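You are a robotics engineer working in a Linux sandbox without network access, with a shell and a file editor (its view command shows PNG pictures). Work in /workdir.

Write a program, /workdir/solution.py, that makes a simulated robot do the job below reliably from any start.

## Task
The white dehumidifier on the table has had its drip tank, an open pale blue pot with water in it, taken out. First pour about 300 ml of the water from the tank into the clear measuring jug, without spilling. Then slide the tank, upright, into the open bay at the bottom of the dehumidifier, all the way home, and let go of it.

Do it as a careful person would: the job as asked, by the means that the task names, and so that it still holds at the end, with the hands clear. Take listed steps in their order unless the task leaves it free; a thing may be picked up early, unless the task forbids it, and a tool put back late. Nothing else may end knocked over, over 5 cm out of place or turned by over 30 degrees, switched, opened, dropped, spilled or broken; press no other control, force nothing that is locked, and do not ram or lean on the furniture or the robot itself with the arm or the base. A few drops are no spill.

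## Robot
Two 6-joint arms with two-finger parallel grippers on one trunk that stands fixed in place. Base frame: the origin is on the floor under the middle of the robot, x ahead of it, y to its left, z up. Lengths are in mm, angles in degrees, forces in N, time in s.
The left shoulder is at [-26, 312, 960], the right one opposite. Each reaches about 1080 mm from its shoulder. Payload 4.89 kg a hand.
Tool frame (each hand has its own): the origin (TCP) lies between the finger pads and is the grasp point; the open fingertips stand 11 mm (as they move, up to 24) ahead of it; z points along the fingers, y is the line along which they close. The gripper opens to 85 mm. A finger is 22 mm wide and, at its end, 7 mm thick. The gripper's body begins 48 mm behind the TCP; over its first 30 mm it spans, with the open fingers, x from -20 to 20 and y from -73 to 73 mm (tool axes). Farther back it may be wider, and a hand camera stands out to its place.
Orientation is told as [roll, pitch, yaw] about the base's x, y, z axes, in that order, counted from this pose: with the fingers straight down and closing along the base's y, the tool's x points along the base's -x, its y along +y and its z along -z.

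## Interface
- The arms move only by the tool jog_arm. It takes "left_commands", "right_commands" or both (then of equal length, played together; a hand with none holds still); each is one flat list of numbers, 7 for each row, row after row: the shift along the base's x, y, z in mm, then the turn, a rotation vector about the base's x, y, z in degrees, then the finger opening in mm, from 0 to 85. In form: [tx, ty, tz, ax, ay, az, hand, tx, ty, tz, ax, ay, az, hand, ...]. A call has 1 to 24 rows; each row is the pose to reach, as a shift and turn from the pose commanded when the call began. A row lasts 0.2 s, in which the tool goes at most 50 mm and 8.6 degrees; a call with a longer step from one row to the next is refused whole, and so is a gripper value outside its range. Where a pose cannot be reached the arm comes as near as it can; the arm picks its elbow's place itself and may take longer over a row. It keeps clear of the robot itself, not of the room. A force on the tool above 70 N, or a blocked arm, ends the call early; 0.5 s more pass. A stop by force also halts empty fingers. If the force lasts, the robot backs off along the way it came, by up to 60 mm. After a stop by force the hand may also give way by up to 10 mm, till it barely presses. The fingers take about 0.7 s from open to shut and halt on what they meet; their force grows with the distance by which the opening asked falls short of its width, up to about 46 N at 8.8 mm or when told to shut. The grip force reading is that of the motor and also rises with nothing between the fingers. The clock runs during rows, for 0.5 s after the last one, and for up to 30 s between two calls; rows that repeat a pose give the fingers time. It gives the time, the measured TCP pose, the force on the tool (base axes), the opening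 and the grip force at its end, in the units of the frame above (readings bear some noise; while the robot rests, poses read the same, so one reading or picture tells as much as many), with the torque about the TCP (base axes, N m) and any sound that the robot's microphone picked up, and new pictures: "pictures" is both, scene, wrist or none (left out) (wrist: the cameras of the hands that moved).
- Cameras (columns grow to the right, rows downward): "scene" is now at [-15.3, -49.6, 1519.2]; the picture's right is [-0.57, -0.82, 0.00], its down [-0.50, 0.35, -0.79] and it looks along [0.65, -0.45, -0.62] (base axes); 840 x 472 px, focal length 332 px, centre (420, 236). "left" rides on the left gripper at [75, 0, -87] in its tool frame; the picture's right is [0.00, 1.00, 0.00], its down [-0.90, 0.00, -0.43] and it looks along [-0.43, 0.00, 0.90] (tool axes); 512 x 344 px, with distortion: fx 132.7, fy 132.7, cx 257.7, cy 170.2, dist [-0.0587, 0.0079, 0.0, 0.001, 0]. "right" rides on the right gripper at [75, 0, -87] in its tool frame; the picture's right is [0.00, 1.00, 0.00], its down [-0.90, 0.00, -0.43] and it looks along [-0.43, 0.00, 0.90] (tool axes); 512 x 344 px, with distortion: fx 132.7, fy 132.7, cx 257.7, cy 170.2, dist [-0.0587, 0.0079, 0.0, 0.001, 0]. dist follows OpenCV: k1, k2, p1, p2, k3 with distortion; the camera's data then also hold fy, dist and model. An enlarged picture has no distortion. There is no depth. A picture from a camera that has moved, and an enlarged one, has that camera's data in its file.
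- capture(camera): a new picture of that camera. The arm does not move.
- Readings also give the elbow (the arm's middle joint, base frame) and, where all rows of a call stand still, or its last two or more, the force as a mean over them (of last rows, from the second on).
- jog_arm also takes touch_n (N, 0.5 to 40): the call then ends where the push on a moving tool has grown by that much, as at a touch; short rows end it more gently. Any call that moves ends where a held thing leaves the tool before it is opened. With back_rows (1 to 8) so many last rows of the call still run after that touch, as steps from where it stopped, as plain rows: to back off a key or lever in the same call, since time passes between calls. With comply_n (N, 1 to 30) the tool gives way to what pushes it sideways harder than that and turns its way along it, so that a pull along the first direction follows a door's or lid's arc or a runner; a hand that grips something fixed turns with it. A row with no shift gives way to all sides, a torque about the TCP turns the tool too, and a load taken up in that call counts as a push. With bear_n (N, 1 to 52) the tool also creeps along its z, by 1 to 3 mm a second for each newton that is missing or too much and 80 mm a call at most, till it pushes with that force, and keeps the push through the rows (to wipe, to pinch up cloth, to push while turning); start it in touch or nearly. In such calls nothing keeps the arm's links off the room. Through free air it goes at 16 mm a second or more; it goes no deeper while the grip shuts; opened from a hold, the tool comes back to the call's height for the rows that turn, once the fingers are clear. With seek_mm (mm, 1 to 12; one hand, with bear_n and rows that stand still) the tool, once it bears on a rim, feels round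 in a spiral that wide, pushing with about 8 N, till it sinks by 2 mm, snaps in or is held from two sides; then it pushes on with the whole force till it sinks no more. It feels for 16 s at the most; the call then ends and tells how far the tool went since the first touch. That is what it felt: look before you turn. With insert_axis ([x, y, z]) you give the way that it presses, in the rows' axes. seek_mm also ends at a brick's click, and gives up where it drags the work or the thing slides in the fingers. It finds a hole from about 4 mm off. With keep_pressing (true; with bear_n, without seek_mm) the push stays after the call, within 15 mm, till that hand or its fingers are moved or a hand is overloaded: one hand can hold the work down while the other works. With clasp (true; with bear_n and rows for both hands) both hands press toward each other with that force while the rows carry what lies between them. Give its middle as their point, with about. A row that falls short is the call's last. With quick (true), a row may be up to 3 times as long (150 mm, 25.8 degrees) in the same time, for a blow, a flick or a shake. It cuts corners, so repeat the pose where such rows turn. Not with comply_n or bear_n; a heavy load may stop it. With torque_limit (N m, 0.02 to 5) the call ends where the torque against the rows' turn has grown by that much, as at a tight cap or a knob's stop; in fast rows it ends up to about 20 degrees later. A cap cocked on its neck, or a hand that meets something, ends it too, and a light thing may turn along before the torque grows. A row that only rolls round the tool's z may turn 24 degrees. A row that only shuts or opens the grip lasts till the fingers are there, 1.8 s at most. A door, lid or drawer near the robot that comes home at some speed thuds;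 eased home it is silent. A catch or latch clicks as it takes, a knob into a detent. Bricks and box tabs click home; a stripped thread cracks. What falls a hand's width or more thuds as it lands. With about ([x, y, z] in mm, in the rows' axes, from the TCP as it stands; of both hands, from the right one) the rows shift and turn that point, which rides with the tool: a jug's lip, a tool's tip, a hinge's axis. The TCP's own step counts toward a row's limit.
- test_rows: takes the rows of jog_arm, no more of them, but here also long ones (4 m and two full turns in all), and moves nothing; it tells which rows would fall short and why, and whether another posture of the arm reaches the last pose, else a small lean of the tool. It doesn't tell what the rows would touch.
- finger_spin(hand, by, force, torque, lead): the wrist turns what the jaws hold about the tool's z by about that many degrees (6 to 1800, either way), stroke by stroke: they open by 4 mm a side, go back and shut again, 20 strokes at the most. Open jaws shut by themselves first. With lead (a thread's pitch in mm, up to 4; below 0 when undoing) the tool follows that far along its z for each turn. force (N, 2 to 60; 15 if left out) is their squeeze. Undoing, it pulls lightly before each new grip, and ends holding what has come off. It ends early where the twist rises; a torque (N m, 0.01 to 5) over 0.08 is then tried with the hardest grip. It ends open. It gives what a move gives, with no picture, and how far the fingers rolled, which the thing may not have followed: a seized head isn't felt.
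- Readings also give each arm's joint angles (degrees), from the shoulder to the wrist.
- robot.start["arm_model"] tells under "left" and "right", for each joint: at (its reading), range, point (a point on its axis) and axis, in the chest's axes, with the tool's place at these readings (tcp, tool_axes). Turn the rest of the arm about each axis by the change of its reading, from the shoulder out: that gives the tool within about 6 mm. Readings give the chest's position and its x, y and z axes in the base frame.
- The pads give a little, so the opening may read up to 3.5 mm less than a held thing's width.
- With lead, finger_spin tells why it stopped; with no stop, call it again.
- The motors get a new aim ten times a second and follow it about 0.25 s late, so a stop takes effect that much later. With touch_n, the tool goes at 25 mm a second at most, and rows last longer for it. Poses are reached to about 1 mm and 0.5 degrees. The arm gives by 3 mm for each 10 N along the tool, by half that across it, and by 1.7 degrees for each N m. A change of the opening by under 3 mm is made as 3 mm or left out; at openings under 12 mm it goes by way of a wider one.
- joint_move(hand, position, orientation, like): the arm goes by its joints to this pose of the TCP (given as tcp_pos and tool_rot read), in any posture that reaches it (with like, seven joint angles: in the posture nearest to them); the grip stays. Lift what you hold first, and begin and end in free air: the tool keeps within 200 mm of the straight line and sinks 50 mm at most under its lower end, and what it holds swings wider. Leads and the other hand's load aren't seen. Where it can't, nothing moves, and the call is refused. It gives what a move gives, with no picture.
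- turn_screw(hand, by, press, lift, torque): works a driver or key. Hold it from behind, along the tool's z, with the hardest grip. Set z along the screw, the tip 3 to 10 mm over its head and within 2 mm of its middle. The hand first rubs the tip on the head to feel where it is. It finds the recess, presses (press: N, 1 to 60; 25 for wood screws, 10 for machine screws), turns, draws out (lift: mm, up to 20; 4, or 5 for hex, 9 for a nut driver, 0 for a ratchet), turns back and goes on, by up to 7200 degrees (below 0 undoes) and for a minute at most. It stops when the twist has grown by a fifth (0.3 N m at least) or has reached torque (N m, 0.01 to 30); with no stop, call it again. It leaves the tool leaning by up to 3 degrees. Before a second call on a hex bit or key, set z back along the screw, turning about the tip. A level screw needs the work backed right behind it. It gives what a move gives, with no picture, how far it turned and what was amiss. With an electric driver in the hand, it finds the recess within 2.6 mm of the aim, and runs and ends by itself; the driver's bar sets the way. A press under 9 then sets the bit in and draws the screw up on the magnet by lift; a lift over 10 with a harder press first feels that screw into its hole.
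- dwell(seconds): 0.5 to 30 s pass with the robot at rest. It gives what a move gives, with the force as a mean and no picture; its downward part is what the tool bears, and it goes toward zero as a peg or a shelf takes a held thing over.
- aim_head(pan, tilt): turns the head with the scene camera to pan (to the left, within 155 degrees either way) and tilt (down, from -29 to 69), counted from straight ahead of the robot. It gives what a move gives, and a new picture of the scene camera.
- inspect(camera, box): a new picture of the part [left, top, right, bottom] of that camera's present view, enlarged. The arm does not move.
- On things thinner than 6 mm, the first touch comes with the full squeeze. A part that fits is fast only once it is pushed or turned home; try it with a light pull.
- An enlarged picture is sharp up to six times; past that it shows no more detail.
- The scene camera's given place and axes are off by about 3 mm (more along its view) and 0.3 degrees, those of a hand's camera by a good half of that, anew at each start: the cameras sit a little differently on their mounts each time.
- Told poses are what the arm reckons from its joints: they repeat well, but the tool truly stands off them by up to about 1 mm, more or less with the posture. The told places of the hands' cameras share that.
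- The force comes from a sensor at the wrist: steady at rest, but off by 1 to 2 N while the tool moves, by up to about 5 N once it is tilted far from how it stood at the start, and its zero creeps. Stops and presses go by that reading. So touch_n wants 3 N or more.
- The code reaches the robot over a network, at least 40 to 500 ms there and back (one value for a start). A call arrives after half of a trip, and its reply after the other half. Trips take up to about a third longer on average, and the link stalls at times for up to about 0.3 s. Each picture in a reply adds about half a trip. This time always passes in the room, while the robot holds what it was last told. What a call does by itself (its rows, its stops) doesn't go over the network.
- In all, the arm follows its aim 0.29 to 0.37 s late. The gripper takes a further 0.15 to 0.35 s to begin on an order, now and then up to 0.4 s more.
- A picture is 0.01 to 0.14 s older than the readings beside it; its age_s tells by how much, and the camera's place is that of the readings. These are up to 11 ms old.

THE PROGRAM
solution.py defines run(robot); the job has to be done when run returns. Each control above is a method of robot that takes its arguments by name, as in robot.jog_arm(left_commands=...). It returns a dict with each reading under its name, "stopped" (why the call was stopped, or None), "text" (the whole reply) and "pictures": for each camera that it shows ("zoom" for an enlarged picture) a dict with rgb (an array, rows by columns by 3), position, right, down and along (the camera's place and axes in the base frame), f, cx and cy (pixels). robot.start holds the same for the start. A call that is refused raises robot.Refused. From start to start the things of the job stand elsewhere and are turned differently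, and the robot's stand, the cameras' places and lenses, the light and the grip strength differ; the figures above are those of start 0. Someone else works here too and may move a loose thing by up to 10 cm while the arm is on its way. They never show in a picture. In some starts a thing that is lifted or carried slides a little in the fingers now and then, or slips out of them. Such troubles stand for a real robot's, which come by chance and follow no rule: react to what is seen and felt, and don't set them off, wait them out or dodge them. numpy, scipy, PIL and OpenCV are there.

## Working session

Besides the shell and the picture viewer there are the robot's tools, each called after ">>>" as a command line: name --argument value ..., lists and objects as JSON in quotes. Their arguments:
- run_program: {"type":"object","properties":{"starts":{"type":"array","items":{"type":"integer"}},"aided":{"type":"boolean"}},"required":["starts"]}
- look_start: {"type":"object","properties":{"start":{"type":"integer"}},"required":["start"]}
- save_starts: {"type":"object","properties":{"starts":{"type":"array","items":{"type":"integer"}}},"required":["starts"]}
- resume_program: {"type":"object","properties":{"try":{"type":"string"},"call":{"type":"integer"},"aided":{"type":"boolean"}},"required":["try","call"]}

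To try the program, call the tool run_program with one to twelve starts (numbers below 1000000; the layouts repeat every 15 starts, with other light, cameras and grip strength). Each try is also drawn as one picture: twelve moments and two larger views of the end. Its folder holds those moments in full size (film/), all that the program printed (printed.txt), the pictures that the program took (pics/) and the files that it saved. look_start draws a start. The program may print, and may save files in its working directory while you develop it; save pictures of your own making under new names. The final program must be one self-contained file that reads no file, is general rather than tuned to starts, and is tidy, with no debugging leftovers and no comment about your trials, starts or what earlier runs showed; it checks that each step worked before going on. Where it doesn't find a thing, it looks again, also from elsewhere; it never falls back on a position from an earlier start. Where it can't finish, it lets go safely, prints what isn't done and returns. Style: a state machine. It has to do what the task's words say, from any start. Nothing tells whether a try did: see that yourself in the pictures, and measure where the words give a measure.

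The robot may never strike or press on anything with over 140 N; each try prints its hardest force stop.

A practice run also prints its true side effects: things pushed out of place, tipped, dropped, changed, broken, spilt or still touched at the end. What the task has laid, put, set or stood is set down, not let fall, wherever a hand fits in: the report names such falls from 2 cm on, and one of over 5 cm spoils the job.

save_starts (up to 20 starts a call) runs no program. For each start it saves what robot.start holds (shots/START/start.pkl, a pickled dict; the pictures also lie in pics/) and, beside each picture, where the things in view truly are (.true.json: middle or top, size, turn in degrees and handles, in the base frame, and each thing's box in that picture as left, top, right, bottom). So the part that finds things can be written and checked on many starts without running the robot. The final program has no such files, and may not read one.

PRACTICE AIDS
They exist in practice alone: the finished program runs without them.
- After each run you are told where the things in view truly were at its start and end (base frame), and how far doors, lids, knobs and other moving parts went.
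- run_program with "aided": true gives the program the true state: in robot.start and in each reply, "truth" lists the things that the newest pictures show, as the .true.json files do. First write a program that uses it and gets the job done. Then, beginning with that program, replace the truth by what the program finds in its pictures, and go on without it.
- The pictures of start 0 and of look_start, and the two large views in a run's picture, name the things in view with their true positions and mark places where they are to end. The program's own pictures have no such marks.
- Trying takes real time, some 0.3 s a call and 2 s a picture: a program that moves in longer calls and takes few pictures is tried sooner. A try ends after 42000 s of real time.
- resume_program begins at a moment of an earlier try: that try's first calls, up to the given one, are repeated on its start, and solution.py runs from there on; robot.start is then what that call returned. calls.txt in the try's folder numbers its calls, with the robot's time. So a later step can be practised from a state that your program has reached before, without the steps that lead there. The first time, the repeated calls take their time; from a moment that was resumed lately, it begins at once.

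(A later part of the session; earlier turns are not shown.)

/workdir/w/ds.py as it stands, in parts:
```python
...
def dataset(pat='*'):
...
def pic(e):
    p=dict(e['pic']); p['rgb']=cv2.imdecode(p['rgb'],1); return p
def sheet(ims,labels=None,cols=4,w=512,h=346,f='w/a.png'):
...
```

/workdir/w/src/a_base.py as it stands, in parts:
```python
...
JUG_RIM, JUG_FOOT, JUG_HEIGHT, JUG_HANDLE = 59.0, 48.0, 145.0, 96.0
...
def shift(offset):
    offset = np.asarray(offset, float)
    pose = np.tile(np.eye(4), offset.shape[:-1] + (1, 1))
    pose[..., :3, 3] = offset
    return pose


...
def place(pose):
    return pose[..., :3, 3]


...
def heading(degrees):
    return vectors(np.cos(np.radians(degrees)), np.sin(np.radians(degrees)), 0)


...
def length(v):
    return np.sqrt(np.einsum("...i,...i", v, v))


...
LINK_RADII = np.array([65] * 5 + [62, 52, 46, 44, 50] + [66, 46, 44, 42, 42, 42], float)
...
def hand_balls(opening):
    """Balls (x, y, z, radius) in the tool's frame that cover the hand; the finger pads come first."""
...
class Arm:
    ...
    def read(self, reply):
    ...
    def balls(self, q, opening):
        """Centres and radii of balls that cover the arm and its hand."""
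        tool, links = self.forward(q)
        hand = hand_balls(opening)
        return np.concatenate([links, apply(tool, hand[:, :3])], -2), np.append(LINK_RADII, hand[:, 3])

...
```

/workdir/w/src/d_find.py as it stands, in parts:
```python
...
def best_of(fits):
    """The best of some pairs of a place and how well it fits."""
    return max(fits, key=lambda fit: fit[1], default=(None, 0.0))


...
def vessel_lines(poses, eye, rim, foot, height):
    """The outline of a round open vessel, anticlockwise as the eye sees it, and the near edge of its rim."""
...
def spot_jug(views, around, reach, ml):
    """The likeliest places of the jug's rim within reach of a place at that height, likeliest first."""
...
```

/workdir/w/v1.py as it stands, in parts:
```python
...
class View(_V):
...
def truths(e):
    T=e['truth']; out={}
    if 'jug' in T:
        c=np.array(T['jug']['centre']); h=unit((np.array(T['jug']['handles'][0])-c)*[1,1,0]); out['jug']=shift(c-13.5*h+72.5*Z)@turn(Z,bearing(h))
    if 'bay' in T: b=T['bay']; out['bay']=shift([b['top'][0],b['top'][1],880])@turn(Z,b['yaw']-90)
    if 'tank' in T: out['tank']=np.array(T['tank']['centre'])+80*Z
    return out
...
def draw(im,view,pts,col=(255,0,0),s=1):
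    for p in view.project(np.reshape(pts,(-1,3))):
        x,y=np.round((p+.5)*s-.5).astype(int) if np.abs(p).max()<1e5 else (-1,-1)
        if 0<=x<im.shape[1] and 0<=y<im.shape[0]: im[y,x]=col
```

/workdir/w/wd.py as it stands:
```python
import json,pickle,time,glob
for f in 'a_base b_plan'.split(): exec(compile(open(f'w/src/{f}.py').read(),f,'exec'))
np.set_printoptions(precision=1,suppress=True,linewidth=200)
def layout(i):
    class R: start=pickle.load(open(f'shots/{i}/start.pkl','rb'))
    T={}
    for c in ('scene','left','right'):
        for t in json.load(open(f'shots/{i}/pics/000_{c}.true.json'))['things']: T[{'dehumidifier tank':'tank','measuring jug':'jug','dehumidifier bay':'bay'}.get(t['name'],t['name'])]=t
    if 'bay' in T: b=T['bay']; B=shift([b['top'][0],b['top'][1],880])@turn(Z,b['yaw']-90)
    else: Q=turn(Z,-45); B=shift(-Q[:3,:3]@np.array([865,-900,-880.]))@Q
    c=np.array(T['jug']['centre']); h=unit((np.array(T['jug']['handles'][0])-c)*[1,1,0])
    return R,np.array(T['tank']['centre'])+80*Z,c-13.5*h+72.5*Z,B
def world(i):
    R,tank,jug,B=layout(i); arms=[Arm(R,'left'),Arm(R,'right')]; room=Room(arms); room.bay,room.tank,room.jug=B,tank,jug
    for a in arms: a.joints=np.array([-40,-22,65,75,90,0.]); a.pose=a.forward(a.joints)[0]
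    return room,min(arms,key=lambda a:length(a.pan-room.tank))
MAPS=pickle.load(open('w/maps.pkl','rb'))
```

```bash
cd /workdir && cat w/src/d_find.py; cat w/src/z_dev2.py; cat w/v1.py; cat w/ed.py
```

```text
def scan(score, trials):
    return np.concatenate([score(part) for part in np.array_split(trials, 1 + len(trials) // 2000)])


def peaks(trials, scores, apart, count):
    """The best trials that lie so far apart from each other."""
    found = []
    while len(found) < count and len(trials):
        found.append(trials[np.argmax(scores)])
        far = length((trials - found[-1])[:, :3]) > apart
        trials, scores = trials[far], scores[far]
    return found


def best_of(fits):
    """The best of some pairs of a place and how well it fits."""
    return max(fits, key=lambda fit: fit[1], default=(None, 0.0))


def climb(score, start, spread, rounds=9):
    """The parameters near start that score best, found by a cloud of trials that closes in on them."""
    random = np.random.default_rng(0)
    mean, cloud = np.array(start, float), np.diag(np.array(spread, float))
    for _ in range(rounds):
        trials = mean + random.normal(size=(160, len(cloud))) @ cloud
        best = trials[np.argsort(-score(trials))[:20]]
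        mean, cloud = best.mean(0), (best - mean) / np.sqrt(len(best))
    return mean


def match(view, blur, parts):
    """The share of an outline that the picture bears out. A part is a channel, a weight and lines."""
    found = total = 0.0
    for channel, weight, lines in parts:
        strokes = length(np.diff(lines, axis=-2)) * abs(weight)
        steps = view.steps(channel, blur, lines)
        found = found + (strokes * (steps if weight > 0 else np.abs(steps))).sum(-1)
        total = total + strokes.sum(-1)
    return found / total


def vessel_lines(poses, eye, rim, foot, height):
    """The outline of a round open vessel, anticlockwise as the eye sees it, and the near edge of its rim."""
    eye = apply(np.linalg.inv(poses), eye[None])[:, 0]
    facing = np.degrees(np.arccos(np.clip((rim + eye[:, 2] * (rim - foot) / height) / length(eye[:, :2]), -1, 1)))
    middle, facing = bearing(eye)[:, None], facing[:, None]
    side, across = np.linspace(0, 1, 9)[1:], np.linspace(-1, 1, 13)
    angles = np.hstack([180 + (180 - facing) * np.linspace(-1, 1, 33),
                        facing * np.hstack([-np.ones(8), across[1:], np.ones(8)])])
    down = np.hstack([np.zeros(33), side, np.ones(12), 1 - side]) * (facing > 0)
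    outline = heading(middle + angles) * (rim + down * (foot - rim))[..., None] - height * down[..., None] * Z
    return apply(poses, outline), apply(poses, heading(middle + facing * across) * rim)


def tank_match(views, poses, mm):
    scores = []
    for view in views:
        outline, near = vessel_lines(poses, view.eye, TANK_RIM, TANK_FOOT, TANK_HEIGHT)
        blur = view.blur_for(mm, np.median(place(poses), 0))
        scores.append(match(view, blur, [("unlike", 1, outline), ("light", -0.3, near)]))
    return np.mean(scores, 0)


def is_pale_blue(view, rims):
    probes = np.vstack([ring(40, -25, 4), ring(40, -125, 4)])
    blue = -view.values("warm", rims[:, None] + probes)
    return np.mean((blue > 0.12) & (blue < 0.58), 1) > 0.8


def spot_tank(view):
    """The likeliest place within reach of something with the tank's colour and shape, and how well it fits."""
    rims = vectors(*combinations(np.arange(-200, 1300, 16.0), np.arange(-1400, 1400, 16.0), np.arange(800, 1250, 30.0)))
    rims = rims[scan(lambda part: view.values("warm", part[:, None] - 70 * Z)[:, 0], rims) < -0.12]
    rims = rims[scan(lambda part: is_pale_blue(view, part), rims)] if len(rims) else rims
    if not len(rims):
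        return None, 0.0
    scores = scan(lambda part: tank_match([view], shift(part), 0), rims)
    return best_of(fit_tank([view], rim, 15, 15) for rim in peaks(rims, scores, 150, 3))


def pick_out_tank(view, rims):
    """The tank's rim near the best of the given places, at that place's height, and how well it fits."""
    scores = scan(lambda part: tank_match([view], shift(part), 4), rims)
    return best_of(fit_tank([view], rim, 6) for rim in peaks(rims, scores, 40, 3))


def fit_tank(views, rim, doubt, rise=0.0):
    """The rim of the upright tank near the given place, and how well it fits; rise is the doubt in height."""
    spread = np.array([doubt, doubt, rise])
    for mm in (doubt / 3, 1):
        rim = climb(lambda trials: tank_match(views, shift(trials), mm), rim, spread)
        spread = spread / 3
    return rim, tank_match(views, shift(rim[None]), 2.5)[0]


def circle_on_front(out, aside, up, radius):
    angles = np.linspace(0, 2 * np.pi, 21)
    return vectors(out, aside + radius * np.cos(angles), up + radius * np.sin(angles))


def line_on_front(out, *corners):
    pieces = [np.linspace(a, b, 2 + int(length(np.subtract(a, b)) / 25)) for a, b in zip(corners, corners[1:])]
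    points = np.vstack([pieces[0]] + [piece[1:] for piece in pieces[1:]])
    return vectors(out, *points.T)


# Edges on the dehumidifier's front, each with its weight and with its darker side on the left.
CASE_EDGES = [
    (1.2, circle_on_front(97.5, -70, 390, 70.5)),                                           # fan grille
    (2.0, line_on_front(85, (59, 440), (120, 440), (120, 471), (59, 471), (59, 440))),      # display
    (1.0, circle_on_front(94, 90, 363, 18)),                                                # dial
    (1.0, line_on_front(84, (150, 247), (-150, 247))),                                      # bay's ceiling
    (0.7, line_on_front(80, (160, 12), (-160, 12))),                                        # foot
] + [(-0.6, line_on_front(84, (aside, 245), (aside, 40))) for aside in (-168, -156, 156, 168)]    # bay's walls


def case_match(views, poses, mm, edges=CASE_EDGES):
    parts = [("light", weight, apply(poses, line)) for weight, line in edges]
    middle = np.median(place(poses), 0) + 250 * Z
    return np.mean([match(view, view.blur_for(mm, middle), parts) for view in views], 0)


def spot_case(views, tank):
    """The likeliest pose of the bay, on the same table as the tank, and how well it fits."""
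    steps = np.arange(-800, 800, 14.0)
    x, y = combinations(tank[0] + steps, tank[1] + steps)
    grilles = vectors(x, y, tank[2] - TANK_HEIGHT + 390)
    darkness = np.max([np.median(view.channels["light"]) - view.values("light", grilles[:, None] + 25 * np.outer(
        np.linspace(-2, 2, 9), Z)).mean(1) for view in views], 0)
    grilles = grilles[darkness > 0]
    index, yaw = combinations(np.arange(len(grilles)), np.arange(-78, 79, 6.0))
    yaw = yaw + bearing(views[0].eye - grilles[index])
    trials = np.column_stack([place(shift(grilles[index]) @ turn(Z, yaw) @ shift([-97.5, 70, -390])), yaw])
    scores = scan(lambda part: case_match(views, standing(part), 9, CASE_EDGES[:1]), trials)
    trials = trials[np.argsort(-scores)[:8000]]
    scores = scan(lambda part: case_match(views, standing(part), 7), trials)
    return best_of(fit_case(views, standing(trial), 12) for trial in peaks(trials, scores, 25, 6))


def fit_case(views, bay, doubt):
    """The pose of the bay near the given one, and how well it fits."""
    state, spread = np.append(place(bay), bearing(bay[:3, 0])), doubt * np.array([1, 1, 0.6, 0.3])
    for mm in (doubt / 2, 1.5):
        state = climb(lambda trials: case_match(views, standing(trials), mm), state, spread)
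        spread = spread / 3
    return standing(state), case_match(views, standing(state[None]), 2)[0]


def jug_volume(depth):
    """How much (ml) the jug holds with the water this deep."""
    return np.pi * depth * (JUG_BORE + JUG_FLARE * depth / 2) ** 2 / 1000


def water_depth(ml):
    depths = np.arange(JUG_HEIGHT)
    return np.interp(ml, jug_volume(depths), depths)


def water_match(view, floors, depth, mm):
    """Water is dark and blue. Its edges are the far and near ones of its surface, and the near one of its foot."""
    def arc(start, end, height):
        around = heading(bearing(view.eye - floors)[:, None] + np.arange(start, end + 1, 5))
        height = np.reshape(height, (-1, 1, 1))
        return floors[:, None] + around * (JUG_BORE + JUG_FLARE * height) + height * Z

    far, near, foot = arc(75, 285, depth), arc(-60, 60, depth), arc(-70, 70, 0)
    parts = [("dull", 1, far), ("warm", 0.5, far), ("dull", -1.5, near), ("warm", 1, foot), ("dull", 1, foot)]
    return match(view, view.blur_for(mm, np.median(floors, 0)), parts)


def jug_match(views, rims, mm, ml):
    """The jug is clear, but what lies behind its wall looks greyer, and darker behind two walls."""
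    scores = []
    for view in views:
        outline, near = vessel_lines(shift(rims), view.eye, JUG_RIM, JUG_FOOT, JUG_HEIGHT)
        blur = view.blur_for(mm, np.median(rims, 0))
        scores.append(match(view, blur, [("stark", 1, outline), ("light", -0.5, near)]))
        if ml > 60:
            scores.append(water_match(view, rims - JUG_DEPTH * Z, water_depth(ml), max(mm, 2.5)))
    return np.mean(scores, 0)


def spot_jug(views, around, reach, ml):
    """The likeliest places of the jug's rim within reach of a place at that height, likeliest first."""
    steps = np.arange(-reach, reach + 1, 5.0)
    rims = around + vectors(*combinations(steps, steps), 0)
    scores = scan(lambda part: jug_match(views, part, 3, ml), rims)
    sightings = [fit_jug(views, rim, ml) for rim in [around] + peaks(rims, scores, 30, 6)]
    return sorted(sightings, key=lambda sighting: -sighting[1])


def fit_jug(views, rim, ml):
    """The jug's rim near the given place, and how well it fits."""
    rim = climb(lambda trials: jug_match(views, trials, 1, ml), rim, [3, 3, 0], rounds=6)
    return rim, jug_match(views, rim[None], 1.5, ml)[0]


def fit_water(view, rim, ml):
    """How much the jug seems to hold, near the amount expected, and how well that fits."""
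    floor = rim - JUG_DEPTH * Z

    def score(trials, mm):
        return water_match(view, trials[:, :3], trials[:, 3], mm) - ((trials[:, 2] - floor[2]) / 30) ** 2

    fits = []
    for depth in water_depth(ml + np.arange(-80, 81, 40)):
        state, spread = np.append(floor, depth), np.array([4.0, 4, 2, 2])
        for mm in (1.5, 0.5):
            state = climb(lambda trials: score(trials, mm), state, spread)
            spread = spread / 3
        fits.append((jug_volume(state[3]), score(state[None], 1)[0]))
    return best_of(fits)


def map_table(view, points, vessels):
    """Votes for where the table is bare, and against where the edge of something bluer than it shows.

    The vessels, each a rim and a radius, hide some of the table; that part gets the benefit of the doubt.
    """
    sight = unit(view.eye - points)
    rays = points[..., None, :] + (sight / sight[..., 2:])[..., None, :] * np.linspace(0, TANK_HEIGHT, 9)[:, None]
    hidden = np.any([length((rays - rim)[..., :2]).min(-1) < radius + 12 for rim, radius in vessels], 0)
    shown = view.shows(points) & (length(points - view.eye) < 850)
    warm = grey_opening(median_filter(view.values("warm", points), 3), 5)
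    bare = maximum_filter(np.where(shown & ~hidden, warm, -9), 7) - warm < 0.05
    bare &= np.abs(warm - np.percentile(warm[shown], 70)) < 0.16
    covered = ~bare & shown & ~hidden
    return shown * np.select([hidden, covered & (uniform_filter(covered * 49.0, 7) > 6)], [0.1, -3], 1)


def fit_held(view, tank):
    """How far the held tank seems to have slid down between the pads from the given pose."""
    pads = shift((TANK_RIM - 1) * X - 30 * Z)

    def score(trials, blur):
        slide, roll, yaw = trials.T
        poses = tank @ pads @ turn(X, roll) @ turn(Z, yaw) @ shift(-slide[:, None] * Z) @ np.linalg.inv(pads)
        outline = vessel_lines(poses, view.eye, TANK_RIM, TANK_FOOT, TANK_HEIGHT)[0]
        pixels = view.project(outline) - view.centre
        beside_fingers = pixels[:, 1:, 1] < 0.62 * np.maximum(0, np.abs(pixels[:, 1:, 0]) - 22)
        strokes = length(np.diff(pixels, axis=1)) * beside_fingers + 1e-6
        steps = 0.7 * view.steps("unlike", blur, outline) + 0.3 * np.abs(view.steps("light", blur, outline))
        return np.average(steps, 1, strokes)

    def refine(state):
        state = climb(lambda trials: score(trials, 1.0), state, [1.5, 2.5, 2], rounds=6)
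        return state[0], score(state[None], 1.5)[0]

    trials = vectors(*combinations(np.arange(-12, 81, 2.0), np.arange(-16, 17, 4.0), np.arange(-9, 10, 3.0)))
    return best_of(map(refine, peaks(trials, scan(lambda part: score(part, 2.0), trials), 8, 4)))[0]


import pickle,time
np.set_printoptions(precision=1,suppress=True,linewidth=200)
KEYS={'dehumidifier tank':'tank','measuring jug':'jug'}
class Spy:
    def __init__(s,robot):
        s.r=robot; s.start=robot.start; s.Refused=robot.Refused; s.T={}; s.n=0; s.job=None; s.tag=''; s.data=[]; s.log=[]; s.rel=None; s.weighed=None; s.take(robot.start,'start')
    def take(s,r,name):
        s.time=r.get('time',getattr(s,'time',0)); s.text=r.get('text','')
        new={KEYS.get(t['name'],'bay' if t['name'].endswith('bay') else t['name']):t for t in r.get('truth',[])}
        held=s.job and s.job.hold is not None
        for k in ('tank','jug'):
            if k in new and k in s.T:
                d=np.array(new[k]['centre'])-s.T[k]['centre']
                if length(d)>6 and not(k=='tank' and (held or s.tag=='push')): print(f'!! c{s.n} {s.tag} t={s.time} {k} moved',d,'tilt',new[k]['tilt'])
        s.T.update({k:v for k,v in new.items() if k in('tank','jug','bay')})
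        if held and 'tank' in new:
            a=s.job.arm; 'time' in r and a.read(r); P=a.pose@np.linalg.inv(s.job.pinch); rel=(np.array(new['tank']['centre'])-place(P))@P[:3,:3]+80*Z
            if s.rel is None or length(rel-s.rel)>4: s.log.append(' '.join(map(str,(f'~~ c{s.n} {s.tag} t={s.time}',rel,'tilt',new['tank']['tilt'],round(float(tilt_of(P))),'op',a.opening)))); s.rel=rel
        elif not held: s.rel=None
        extra={k:v for k,v in r.items() if not k.startswith(('left_','right_','chest','head','truth','pictures','text','time','stopped','arm_model')) and 'allow a turn' not in k and k not in('taken','stops so far') and 'of its own' not in k}
        if extra or (r.get('stopped') and 'as much as was asked' not in r['stopped']): print(f'.. c{s.n} {s.tag} t={s.time}',extra,(r.get('stopped') or '')[:90])
        for cam,p in (r.get('pictures') or {}).items():
            q=dict(p); q['rgb']=cv2.imencode('.png',np.asarray(p['rgb']))[1]; j=s.job
            s.data.append(dict(tag=s.tag,cam=cam,n=s.n,pic=q,truth=dict(s.T),hold=j.pinch if j and j.hold is not None else None,arm=j and j.arm and j.arm.name,joints=j and {a.name:(a.joints,a.opening,a.pose) for a in j.arms},room=j and (j.room.tank,j.room.jug,j.room.bay),poured=j and j.poured,weighed=s.weighed))
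    def __getattr__(s,name):
        def call(**kw):
            t0=time.time(); r=getattr(s.r,name)(**kw); s.n+=1; s.log.append(f"{s.n} {s.tag} {name} t={r.get('time')} real={time.time()-t0:.1f} {r.get('stopped') and r['stopped'][:50]} {s.job.arm and r.get(s.job.arm.name+'_force')}"); s.take(r,name); return r
        return call
FITS=[]; QUIET=('survey','find_bay','find_jug','push','find_tank','put_down','regrip','pick','carry_back')+(('pour',) if 0 else ())
def logged(name):
    f=globals()[name]
    def g(*a,**k):
        r=f(*a,**k); FITS.append((name,r)); return r
    globals()[name]=g
for n in 'fit_held fit_water'.split(): logged(n)
def qlog(name):
    f=globals()[name]; depth=[0]
    def g(*a,**k):
        DEPTH[0]+=1
        try: r=f(*a,**k)
        finally: DEPTH[0]-=1
        if not DEPTH[0]: FITS.append((name,[q for _,q in r[:2]] if name=='spot_jug' else r[1]))
        return r
    globals()[name]=g
DEPTH=[0]
for n in 'spot_tank fit_tank pick_out_tank spot_case fit_case spot_jug'.split(): qlog(n)
class Dev(Job):
    def __init__(s,robot):
        Job.__init__(s,robot)
        for name in 'survey find_bay find_jug find_tank pick measure pour carry_back enter_bay push put_down regrip give_up'.split(): setattr(s,name,s.traced(name))
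    def traced(s,name):
        f=getattr(s,name)
        def g():
            s.robot.tag=name; FITS.clear()
            try: return f()
            except Trouble as t:
                if 'fell short' in str(t): print(s.arm.joints,s.arm.load)
                raise
            finally:
                if DRY and name=='pour': s.poured=0
                s.report(name)
        g.__name__=name; return g
    def report(s,name):
        T=s.robot.T; room=s.room; out=[f'c{s.robot.n} t{s.robot.time:.0f} {name}']+[f"{n.split('_')[0][0]}{n.split('_')[-1][0]}"+'/'.join(f'{v:.2f}'.rstrip('0').lstrip('0') for v in np.ravel(r)) for n,r in FITS]
        if 'bay' in T: b=T['bay']; B=shift([b['top'][0],b['top'][1],880])@turn(Z,b['yaw']-90)
        if name=='find_bay' and 'bay' in T and room.bay is not None: out+=['err',(place(room.bay)-place(B))@B[:3,:3],round(wrap(bearing(room.bay[:3,0])-bearing(B[:3,0])),1)]
        if name in('find_jug',) and 'jug' in T and room.jug is not None:
            c=np.array(T['jug']['centre']); h=unit((np.array(T['jug']['handles'][0])-c)*[1,1,0]); out+=['err',room.jug-(c-13.5*h+72.5*Z)]
        if name in('find_tank','enter_bay','push','put_down','regrip','carry_back') and 'tank' in T and 'bay' in T:
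            c=np.array(T['tank']['centre'])+80*Z; out+=['at',(c-place(B))@B[:3,:3],'err',(room.tank-c)@B[:3,:3]]
        if name in('pick','measure'): out+=[f'w{s.water:.0f} p{s.poured:.0f} lag{s.lag:.1f}']
        if name=='pick' and s.hold is not None: out+=[f'lean{np.degrees(np.arcsin(s.hold[1,2])):.0f}']
        if name=='pour' and s.last_pour: out+=[f'tilt{s.last_pour[0]:.1f}']
        line=' '.join(map(str,out)); s.robot.log.append(line)
        if name not in QUIET: print(line)
    def tip(s,start,end,pace):
        if DRY and pace<10 or DRY and start>0: start,end=min(start,s.ready),min(end,s.ready)
        elif start==0: s.ready=end
        Job.tip(s,start,end,pace)
    def take_stock(s,weighed,rim):
        if DRY: s.poured=300 if s.pours>1 else 0; s.last_pour=None
        else: s.robot.tag='level'; s.robot.weighed=weighed; Job.take_stock(s,weighed,rim); s.robot.tag='measure'; FITS.append(('w_d',round(weighed)))
def run(robot):
    spy=Spy(robot); job=Dev(spy); spy.job=job
    try: job.run()
    finally: pickle.dump(spy.data,open('data.pkl','wb')); open('log.txt','w').write('\n'.join(spy.log))
exec(open('w/ds.py').read().split("if __name__")[0])
for f in 'a_base b_plan c_view d_find'.split(): exec(compile(open(f'w/src/{f}.py').read(),f,'exec'))
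_V=View
class View(_V):
    def __init__(s,p): _V.__init__(s,p); s.rgb=np.asarray(p['rgb'])
def truths(e):
    T=e['truth']; out={}
    if 'jug' in T:
        c=np.array(T['jug']['centre']); h=unit((np.array(T['jug']['handles'][0])-c)*[1,1,0]); out['jug']=shift(c-13.5*h+72.5*Z)@turn(Z,bearing(h))
    if 'bay' in T: b=T['bay']; out['bay']=shift([b['top'][0],b['top'][1],880])@turn(Z,b['yaw']-90)
    if 'tank' in T: out['tank']=np.array(T['tank']['centre'])+80*Z
    return out
def plane(view,pose,ra,rb,s=1.):
    a,b=np.meshgrid(np.arange(ra[0],ra[1],s),np.arange(rb[1],rb[0],-s))
    uv=view.project(apply(pose,vectors(a,b,0).reshape(-1,3))).reshape(a.shape+(2,)).astype(np.float32)
    return cv2.remap(view.rgb,uv[...,0],uv[...,1],cv2.INTER_CUBIC)
def draw(im,view,pts,col=(255,0,0),s=1):
    for p in view.project(np.reshape(pts,(-1,3))):
        x,y=np.round((p+.5)*s-.5).astype(int) if np.abs(p).max()<1e5 else (-1,-1)
        if 0<=x<im.shape[1] and 0<=y<im.shape[0]: im[y,x]=col
def sub(f,*pairs):
    f='/workdir/w/src/'+f; s=open(f).read()
    for a,b in pairs:
        assert s.count(a)>=1,(f,a)
        s=s.replace(a,b)
    open(f,'w').write(s)
def cut(f,start,end,new):
    f='/workdir/w/src/'+f; s=open(f).read(); a=s.index(start); b=s.index(end,a) if end else len(s)
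    open(f,'w').write(s[:a]+new+s[b:])
```

```bash
cd /workdir && cat w/ds.py; cat w/fake2.py; ls data | tr '\n' ' '; cat > w/j26.py <<'E'
exec(open('w/v1.py').read())
import sys
D=dataset(sys.argv[1])
print(type(D))
E
python3 w/j26.py '025*'
```

```text
import pickle,glob,cv2,numpy as np,sys,time
np.set_printoptions(precision=1,suppress=True,linewidth=200)
def dataset(pat='*'):
    out={}
    for f in sorted(glob.glob(f'data/{pat}.pkl'),key=lambda f:(f.split('_')[0],int(f.split('_')[1][:-4]))):
        d=out[f[5:-4]]=pickle.load(open(f,'rb')); last=None
        for e in d:
            if 'jug' in e['truth'] and 'measuring' not in e['truth']['jug']['name']:
                e['truth'].pop('jug')
                if last: e['truth']['jug']=last
            last=e['truth'].get('jug',last)
    return out
def pic(e):
    p=dict(e['pic']); p['rgb']=cv2.imdecode(p['rgb'],1); return p
def sheet(ims,labels=None,cols=4,w=512,h=346,f='w/a.png'):
    out=[]
    for k,a in enumerate(ims):
        s=min(w/a.shape[1],h/a.shape[0]); a=cv2.resize(np.ascontiguousarray(a),None,fx=s,fy=s,interpolation=cv2.INTER_AREA if s<1 else cv2.INTER_CUBIC)
        if a.ndim==2: a=np.dstack([a]*3)
        b=np.zeros((h,w,3),np.uint8); b[:a.shape[0],:a.shape[1]]=a[:h,:w]
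        if labels: cv2.putText(b,str(labels[k]),(5,16),0,.5,(255,255,0),2)
        out.append(b)
    while len(out)%cols: out.append(np.zeros_like(out[0]))
    cv2.imwrite(f,np.vstack([np.hstack(out[i:i+cols]) for i in range(0,len(out),cols)])[...,::-1])
if __name__=='__main__':
    D=dataset(sys.argv[3] if len(sys.argv)>3 else '*'); ims=[];L=[]
    for k,d in D.items():
        es=[e for e in d if e['tag']==sys.argv[1]]
        if len(sys.argv)>2 and sys.argv[2]!='all': i=int(sys.argv[2]); es=es[i:i+1 or None]
        for e in es: ims.append(pic(e)['rgb']); L.append(f"{k} {e['n']}")
    sheet(ims,L)
"""kinematic stand-in with perfect vision, to shake out planning without the simulator"""
import sys,io,contextlib
exec(open('w/wd.py').read())
for f in 'c_view d_find e_job'.split(): exec(compile(open(f'w/src/{f}.py').read(),f,'exec'))
class Fake:
    class Refused(Exception): pass
    def __init__(s,i,seed):
        R,tank,s.jug,s.B=layout(i); s.start=R.start; s.arms={n:Arm(R,n) for n in('left','right')}; s.t=0; s.held=None; rnd=s.rnd=np.random.default_rng(seed*100+i)
        s.water=rnd.uniform(390,590); s.injug=0
        if seed:
            for _ in range(99):
                a,b=[p+heading(rnd.uniform(0,360))*rnd.uniform(0,100) for p in (tank,s.jug)]
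                l=(a-place(s.B))@s.B[:3,:3]; m=(b-place(s.B))@s.B[:3,:3]
                if length((a-b)[:2])>200 and l[0]>185 and m[1]>-240 and l[1]>-200: tank,s.jug=a,b; break
        s.tank=shift(tank); s.first=place(s.tank).copy(); s.slide=0; s.slips=seed and rnd.random()<.5; s.carried=0
    def reply(s):
        r={'time':round(s.t,1),'stopped':None}
        for n,a in s.arms.items():
            r[n+'_tcp_pos']=list(place(a.pose)); r[n+'_tool_rot']=list(Rotation.from_matrix(a.pose[:3,:3]@np.diag([-1.,1,-1])).as_euler('xyz',degrees=True))
            r[n+'_joint angles']=list(np.insert(a.inverse(a.pose)[0],2,0)); r[n+'_opening']=a.opening; r[n+'_force']=[0,0,-(1.2+s.water*.00981)*(s.held is not None and not s.borne())]
        return r
    def borne(s):
        l=(place(s.tank)-place(s.B))@s.B[:3,:3]; return tilt_of(s.tank)<5 and l[2]<(189 if l[0]<85 else 159)
    def flow(s,dt):
        e=max(0,s.water-np.interp(tilt_of(s.tank)-1.5,TILTS,KEPT)); d=e-e/(1+.0034*dt*e); s.water-=d; s.injug+=d; s.t+=dt
    def jog_arm(s,pictures=None,touch_n=None,**kw):
        (k,v),=kw.items(); a=s.arms[k.split('_')[0]]; v=np.reshape(v,(-1,7)); assert len(v)<=24; p0=a.pose.copy(); stop=None
        for row in v:
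            P=shift(place(p0)+row[:3]); P[:3,:3]=Rotation.from_rotvec(row[3:6],degrees=True).as_matrix()@p0[:3,:3]
            assert length(place(P)-place(a.pose))<50 and angle_between(P,a.pose)<8.6
            if a.inverse(P)[1]<-6: print('LIMIT',a.inverse(P)); break
            a.pose=P
            if row[6]==0 and s.held is None: s.held=np.linalg.inv(P)@s.tank; s.slide=0
            if row[6]>0 and s.held is not None: s.held=None; s.tank=shift([*place(s.tank)[:2],1070 if ((place(s.tank)-place(s.B))@s.B[:3,:3])[0]<85 else 1040])
            a.opening=3 if row[6]==0 else row[6]
            if s.held is not None:
                if s.slips and s.rnd.random()<.004: d=s.rnd.uniform(3,30); s.held=s.held@shift(-d*Z); s.slide+=d
                s.tank=P@s.held; s.carried+=.2
            s.flow(.2)
            m=(place(P)-place(s.B))@s.B[:3,:3]
            if touch_n and s.held is not None and s.borne(): stop='touch'; break
            if touch_n and a.opening==85 and m[0]<52: s.tank=s.B@shift([-14,0,190]); stop='touch'; break
        s.flow(.8); r=s.reply(); r['stopped']=stop; return r
    def dwell(s,seconds): s.flow(seconds); return s.reply()
class Camera:
    def __init__(s,robot,arm): s.arm=arm
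    def wide(s): s.eye=apply(s.arm.pose,CAMERA[None])[0]; return s
    def close(s,*a): return s.wide()
spot_tank=fit_tank=pick_out_tank=lambda *a:(place(F.tank).copy(),.7)
spot_case=fit_case=lambda *a:(F.B.copy(),.7)
spot_jug=lambda *a:[(F.jug.copy(),.6)]
fit_water=lambda *a:(F.injug,.6)
fit_held=lambda *a:F.slide
map_table=lambda *a:MAPS[6]
class J(Job):
    def push(s):
        if s.setbacks: print("at",s.room.in_bay_frame(s.room.tank))
        return Job.push(s)
    def pick(s):
        try: return Job.pick(s)
        finally: s.hold is not None and print(f'lean{np.degrees(np.arcsin(s.hold[1,2])):.0f}')
    def pour(s):
        t=F.t; r=Job.pour(s); s.pours==1 and print(f'aside{s.aim[1]+180:.0f}'); return r
if __name__=='__main__':
  for seed in map(int,sys.argv[1].split(',')):
    for i in map(int,sys.argv[2:] or range(15)):
        F=Fake(i,seed); o=io.StringIO(); t0=time.time()
        with contextlib.redirect_stdout(o): J(F).run()
        print(seed,i,f't{F.t:.0f} held{F.carried:.0f} cpu{time.time()-t0:.0f} jug{F.injug:.0f}',' '.join(l[:60] for l in o.getvalue().split('\n') if 'jug holds' not in l).replace('The tank is home in the bay.','OK')[:330],flush=True)
017_0.pkl 018_1.pkl 018_11.pkl 018_13.pkl 018_14.pkl 018_2.pkl 018_3.pkl 018_4.pkl 018_5.pkl 018_6.pkl 018_7.pkl 018_8.pkl 018_9.pkl 019_100.pkl 019_101.pkl 019_102.pkl 019_103.pkl 019_104.pkl 019_105.pkl 019_106.pkl 019_107.pkl 019_108.pkl 019_109.pkl 019_110.pkl 019_4.pkl 020_120.pkl 020_121.pkl 020_122.pkl 020_123.pkl 020_124.pkl 020_125.pkl 020_126.pkl 020_127.pkl 020_128.pkl 020_129.pkl 020_131.pkl 020_133.pkl 021_106.pkl 021_107.pkl 021_120.pkl 021_121.pkl 021_124.pkl 021_126.pkl 021_127.pkl 021_129.pkl 021_131.pkl 021_132.pkl 021_133.pkl 021_6.pkl 022_106.pkl 022_107.pkl 022_120.pkl 022_121.pkl 022_124.pkl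 022_126.pkl 022_127.pkl 022_131.pkl 022_134.pkl 022_6.pkl 023_124.pkl 023_126.pkl 023_127.pkl 023_135.pkl 023_146.pkl 023_148.pkl 024_106.pkl 024_107.pkl 024_120.pkl 024_121.pkl 024_124.pkl 024_126.pkl 024_127.pkl 024_146.pkl 025_124.pkl 025_146.pkl 025_150.pkl 025_152.pkl 025_157.pkl 025_159.pkl <class 'dict'>
```

```bash
cd /workdir && cat > w/j26.py <<'E'
exec(open('w/v1.py').read())
import sys
D=dataset(sys.argv[1]); ims=[];L=[]
for k,d in D.items():
    for i,e in enumerate(d):
        if e['tag']=='measure' and e['cam']=='zoom' and d[i-1]['cam']!='zoom':
            w=d[i-1]; tj=place(truths(e)['jug']); rj=e['room'][1]
            nxt=d[i+1] if i+1<len(d) else None
            ml=nxt['weighed'] if nxt and nxt['tag']=='level' else 0
            out=[]
            for v in (View(pic(e)),View(pic(w))):
                s=spot_jug([v],rj,110,ml)
                near=[x for x in s if length(x[0]-rj)<15]; far=[x for x in s if length(x[0]-rj)>=15]
                out.append(f"{(near[0][0]-tj)[:2] if near else None} {near[0][1] if near else 0:.2f} far {far[0][1] if far else 0:.2f}")
            print(k,e['n'],f"lean{np.degrees(np.arcsin(e['hold'][1,2])):.0f} ml{ml:.0f}",' | '.join(out),flush=True)
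            v=View(pic(w)); im=v.rgb.copy(); o,n=vessel_lines(shift(tj[None]),v.eye,JUG_RIM,JUG_FOOT,JUG_HEIGHT); draw(im,v,o); ims.append(im); L.append(f'{k} {e["n"]}')
sheet(ims[:20],L)
E
python3 w/j26.py '025*'
```

```text
025_124 41 lean-0 ml0 [1.9 0.4] 0.28 far 0.20 | [3.7 1.5] 0.33 far 0.21
025_124 62 lean-0 ml229 [-0.6  0.6] 0.26 far 0.16 | [-0.4  0.8] 0.30 far 0.18
025_124 83 lean-0 ml261 [-0.7  1. ] 0.28 far 0.17 | [-0.8  0.8] 0.32 far 0.19
025_124 104 lean-0 ml328 [3.3 2.9] 0.40 far 0.18 | [3.5 2.4] 0.39 far 0.21
025_146 42 lean-28 ml0 [1.6 1.4] 0.42 far 0.18 | [1.6 1.6] 0.44 far 0.19
025_146 65 lean-28 ml142 [2.  1.5] 0.49 far 0.14 | [1.6 1.4] 0.51 far 0.14
025_146 89 lean-28 ml284 [1.3 1.9] 0.45 far 0.16 | [1.6 1.5] 0.49 far 0.18
025_146 112 lean-28 ml316 [1.4 1.7] 0.39 far 0.14 | [1.3 2.4] 0.43 far 0.17
025_150 59 lean-12 ml0 [3.1 0.7] 0.41 far 0.20 | [2.8 1. ] 0.43 far 0.25
025_150 80 lean-12 ml223 [ 2.3 -0.6] 0.46 far 0.17 | [ 2.2 -0.1] 0.47 far 0.19
025_150 101 lean-12 ml308 [3.7 0. ] 0.45 far 0.17 | [3.2 0.4] 0.46 far 0.19
025_152 66 lean-0 ml0 [-2.  -0.5] 0.34 far 0.22 | [-2.2 -0.9] 0.35 far 0.25
025_152 89 lean-0 ml250 [-3.4 -0.2] 0.45 far 0.17 | [-3.  -0.4] 0.43 far 0.20
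025_152 113 lean-0 ml247 [-3.6 -0.6] 0.42 far 0.17 | [-3.6 -0.9] 0.41 far 0.18
025_152 136 lean-0 ml299 [-5.1 -0.7] 0.36 far 0.19 | [-5.6 -0.7] 0.36 far 0.18
025_157 65 lean-0 ml0 [ 2.6 -0.9] 0.40 far 0.17 | [ 1.7 -2.3] 0.39 far 0.19
025_157 88 lean-0 ml267 [ 2.6 -0.9] 0.46 far 0.16 | [ 3.2 -1. ] 0.43 far 0.16
025_157 112 lean-0 ml257 [ 2.1 -2.6] 0.44 far 0.16 | [ 2.2 -2.1] 0.41 far 0.15
025_157 135 lean-0 ml308 [ 2.3 -1.6] 0.42 far 0.15 | [ 1.6 -2. ] 0.39 far 0.14
025_159 41 lean0 ml0 [ 1.2 -3.8] 0.32 far 0.19 | [ 0.  -3.6] 0.33 far 0.20
025_159 62 lean0 ml260 [ 1.2 -5.6] 0.34 far 0.12 | [ 0.1 -5.5] 0.34 far 0.13
025_159 83 lean0 ml284 [ 1.6 -5.2] 0.28 far 0.12 | [ 0.3 -5.9] 0.26 far 0.14
```

View /workdir/w/a.png

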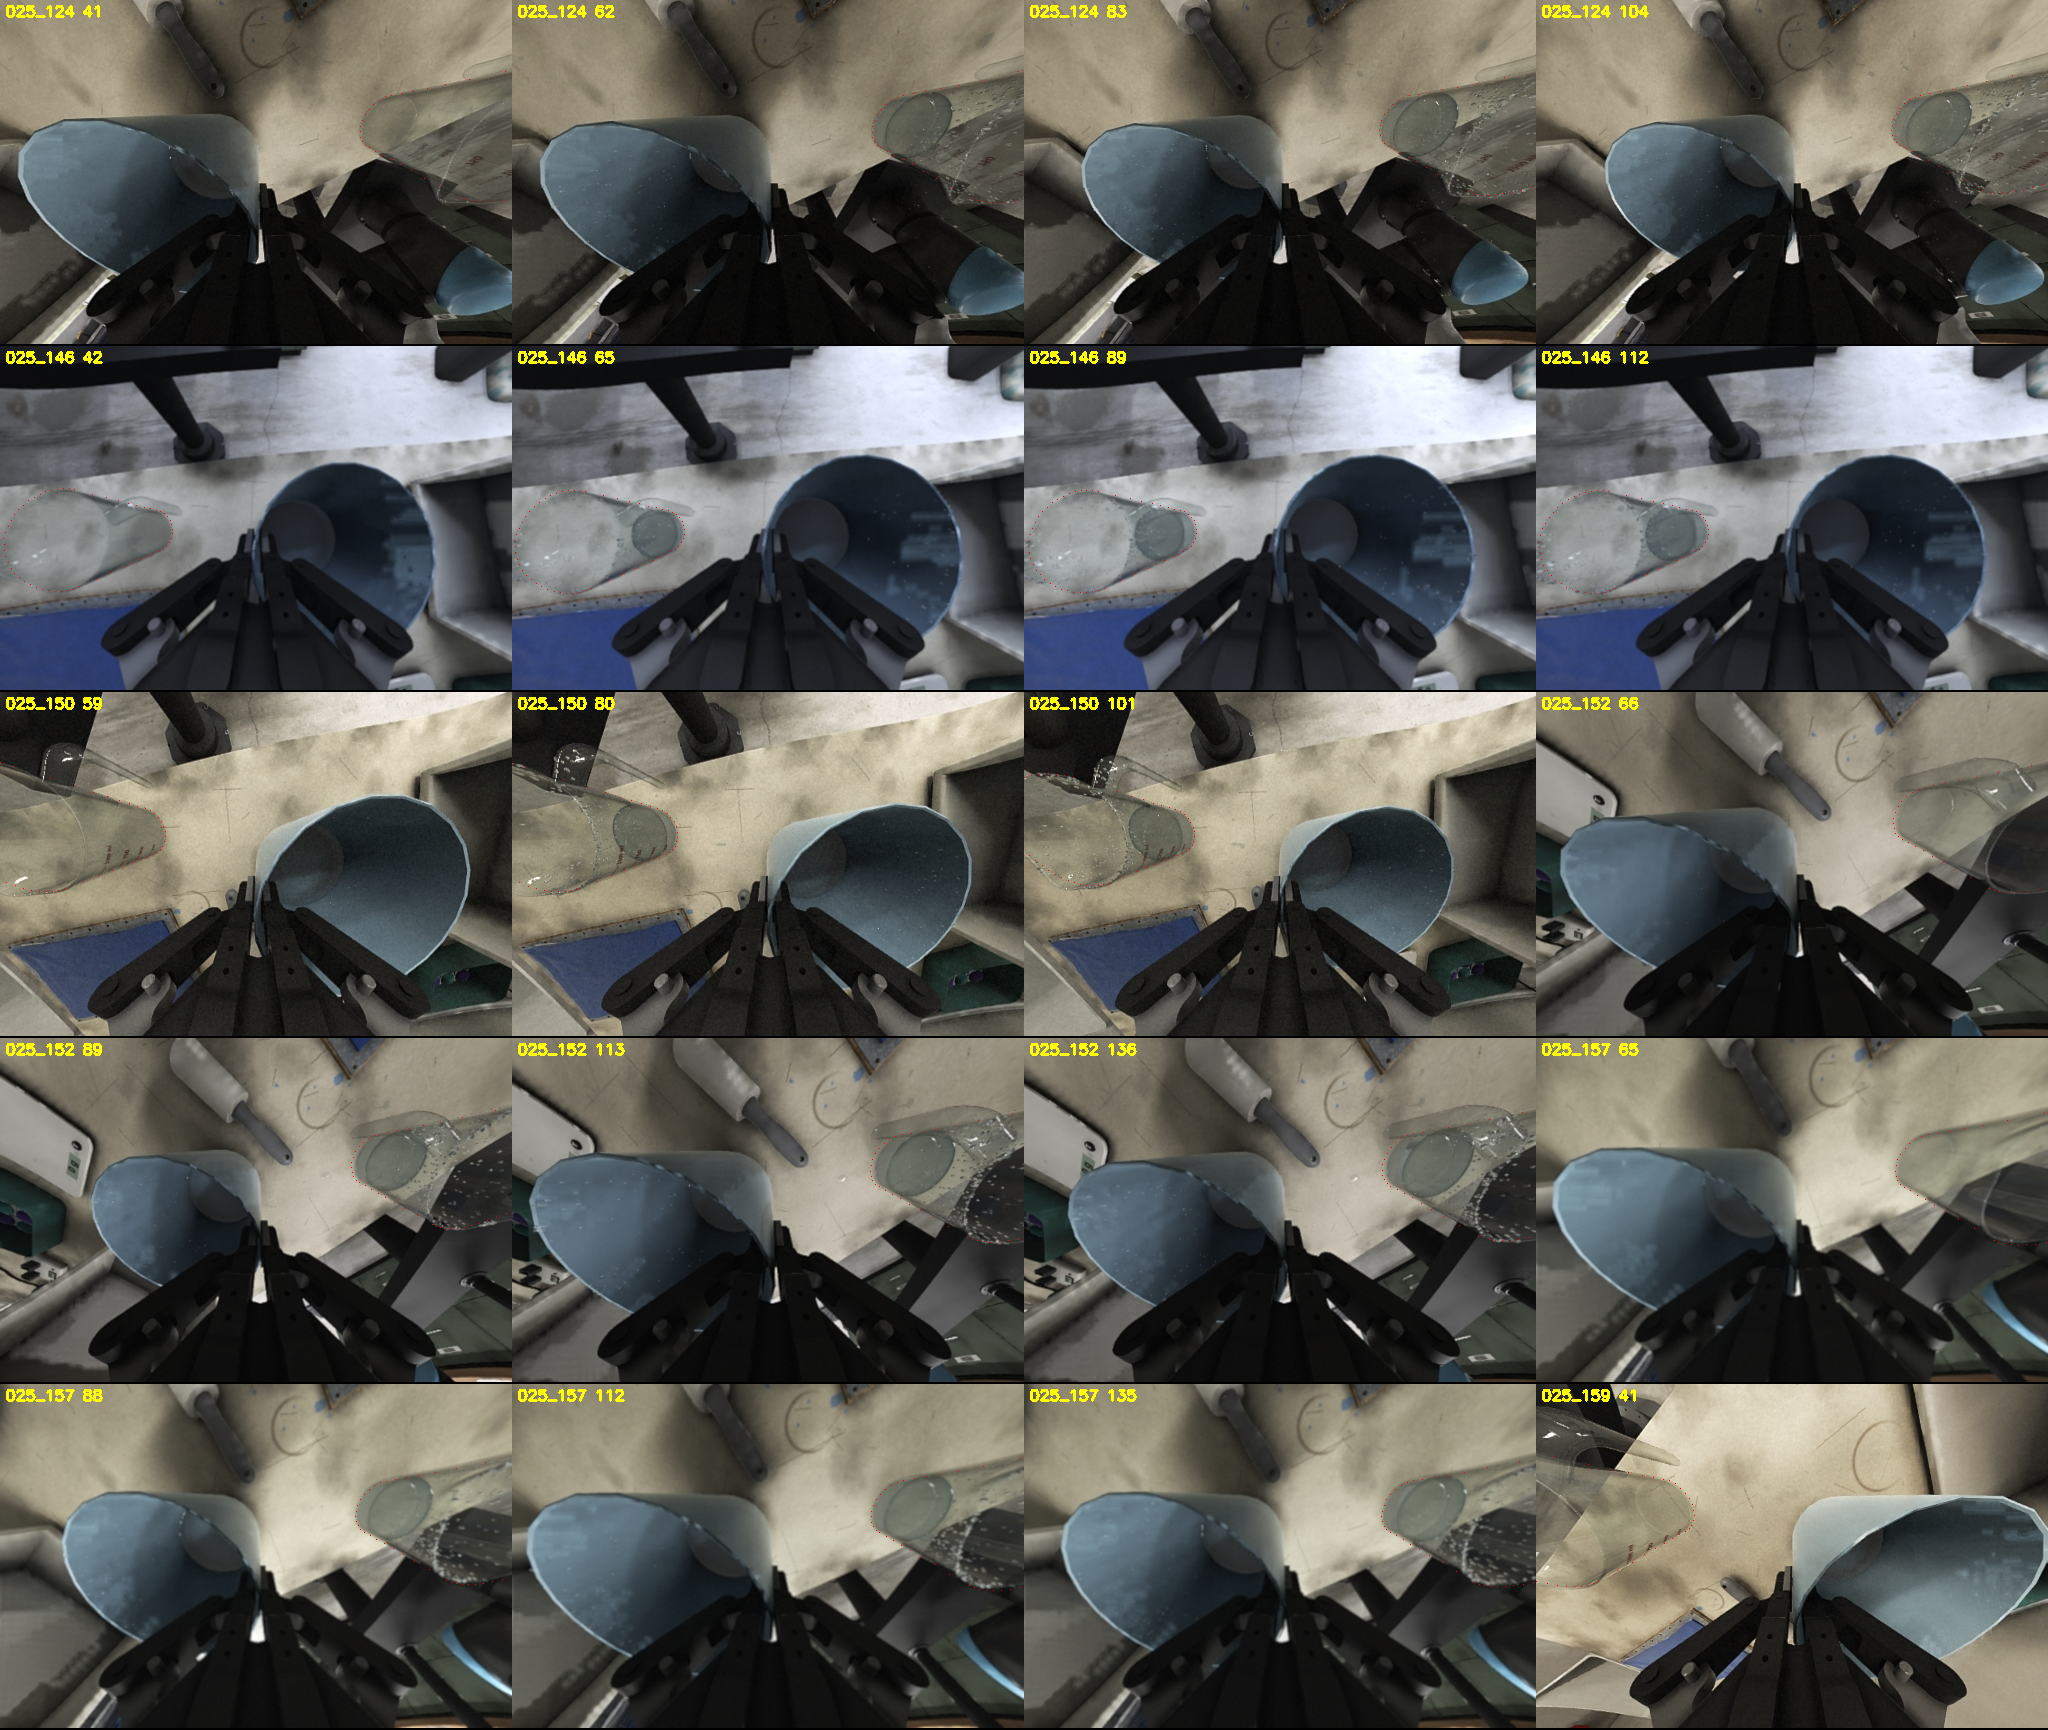

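```bash
cd /workdir && cat > w/j27.py <<'E'
exec(open('w/v1.py').read())
import sys
D=dataset('02[45]*'); rnd=np.random.default_rng(1); N=[];M=[]
for k,d in D.items():
    for i,e in enumerate(d):
        if e['tag']=='measure' and e['cam']=='zoom' and d[i-1]['cam']!='zoom':
            w=d[i-1]; tj=place(truths(e)['jug']); rj=e['room'][1]
            nxt=d[i+1] if i+1<len(d) else None
            ml=nxt['weighed'] if nxt and nxt['tag']=='level' else 0
            v=View(pic(w))
            s=spot_jug([v],rj,110,ml)
            near=[x for x in s if length(x[0]-rj)<15]; far=[x for x in s if length(x[0]-rj)>=15]
            N.append((near[0][1],far[0][1]))
            b=rj+heading(rnd.uniform(0,360))*rnd.uniform(25,100)
            s=spot_jug([v],b,110,ml); near=[x for x in s if length(x[0]-b)<15]
            rim,fit=best_of((r,f+.06*(length(r-b)<15)) for r,f in s)
            M.append((near[0][1] if near else 0,length((rim-tj)[:2]),fit))
np.set_printoptions(precision=2)
N=np.array(N);M=np.array(M)
print(len(N),'near',np.sort(N[:,0])[:8],'gap',np.sort(N[:,0]-N[:,1])[:8]); print('moved: false near',np.sort(M[:,0])[-8:],'err',np.sort(M[:,1])[-8:])
E
python3 w/j27.py; cat w/wd.py
```

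```text
47 near [0.26 0.3  0.31 0.32 0.33 0.33 0.34 0.34] gap [0.1  0.12 0.12 0.12 0.12 0.13 0.13 0.13]
moved: false near [0.14 0.14 0.14 0.14 0.17 0.17 0.18 0.18] err [3.68 3.75 3.95 4.23 4.7  5.57 5.67 5.89]
import json,pickle,time,glob
for f in 'a_base b_plan'.split(): exec(compile(open(f'w/src/{f}.py').read(),f,'exec'))
np.set_printoptions(precision=1,suppress=True,linewidth=200)
def layout(i):
    class R: start=pickle.load(open(f'shots/{i}/start.pkl','rb'))
    T={}
    for c in ('scene','left','right'):
        for t in json.load(open(f'shots/{i}/pics/000_{c}.true.json'))['things']: T[{'dehumidifier tank':'tank','measuring jug':'jug','dehumidifier bay':'bay'}.get(t['name'],t['name'])]=t
    if 'bay' in T: b=T['bay']; B=shift([b['top'][0],b['top'][1],880])@turn(Z,b['yaw']-90)
    else: Q=turn(Z,-45); B=shift(-Q[:3,:3]@np.array([865,-900,-880.]))@Q
    c=np.array(T['jug']['centre']); h=unit((np.array(T['jug']['handles'][0])-c)*[1,1,0])
    return R,np.array(T['tank']['centre'])+80*Z,c-13.5*h+72.5*Z,B
def world(i):
    R,tank,jug,B=layout(i); arms=[Arm(R,'left'),Arm(R,'right')]; room=Room(arms); room.bay,room.tank,room.jug=B,tank,jug
    for a in arms: a.joints=np.array([-40,-22,65,75,90,0.]); a.pose=a.forward(a.joints)[0]
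    return room,min(arms,key=lambda a:length(a.pan-room.tank))
MAPS=pickle.load(open('w/maps.pkl','rb'))
```

```bash
cd /workdir && cat > w/sc.py <<'E'
exec(open('w/wd.py').read())
room,arm=world(11)
for q,o in (([-18.4,56,53.4,125,146.1,71.7],85),):
    p,r=arm.balls(np.array(q,float),o); n=len(LINK_RADII)
    G=length(p[n:,None]-p[None,:n])-r[n:,None]-r[None,:n]
    for k in range(6,12): j=G[:,k].argmin(); print(k,round(G[j,k],1),hand_balls(o)[j])
E
python3 w/sc.py; grep -n -i "itself\|own" runs/025_start146/printed.txt | head -5
```

```text
6 323.0 [   0.    0. -260.   45.]
7 257.4 [   0.    0. -260.   45.]
8 185.0 [  0.  54. -68.  20.]
9 102.7 [  0.  54. -68.  20.]
10 12.6 [  0.  38. -90.  20.]
11 25.3 [   0.    0. -165.   39.]
```

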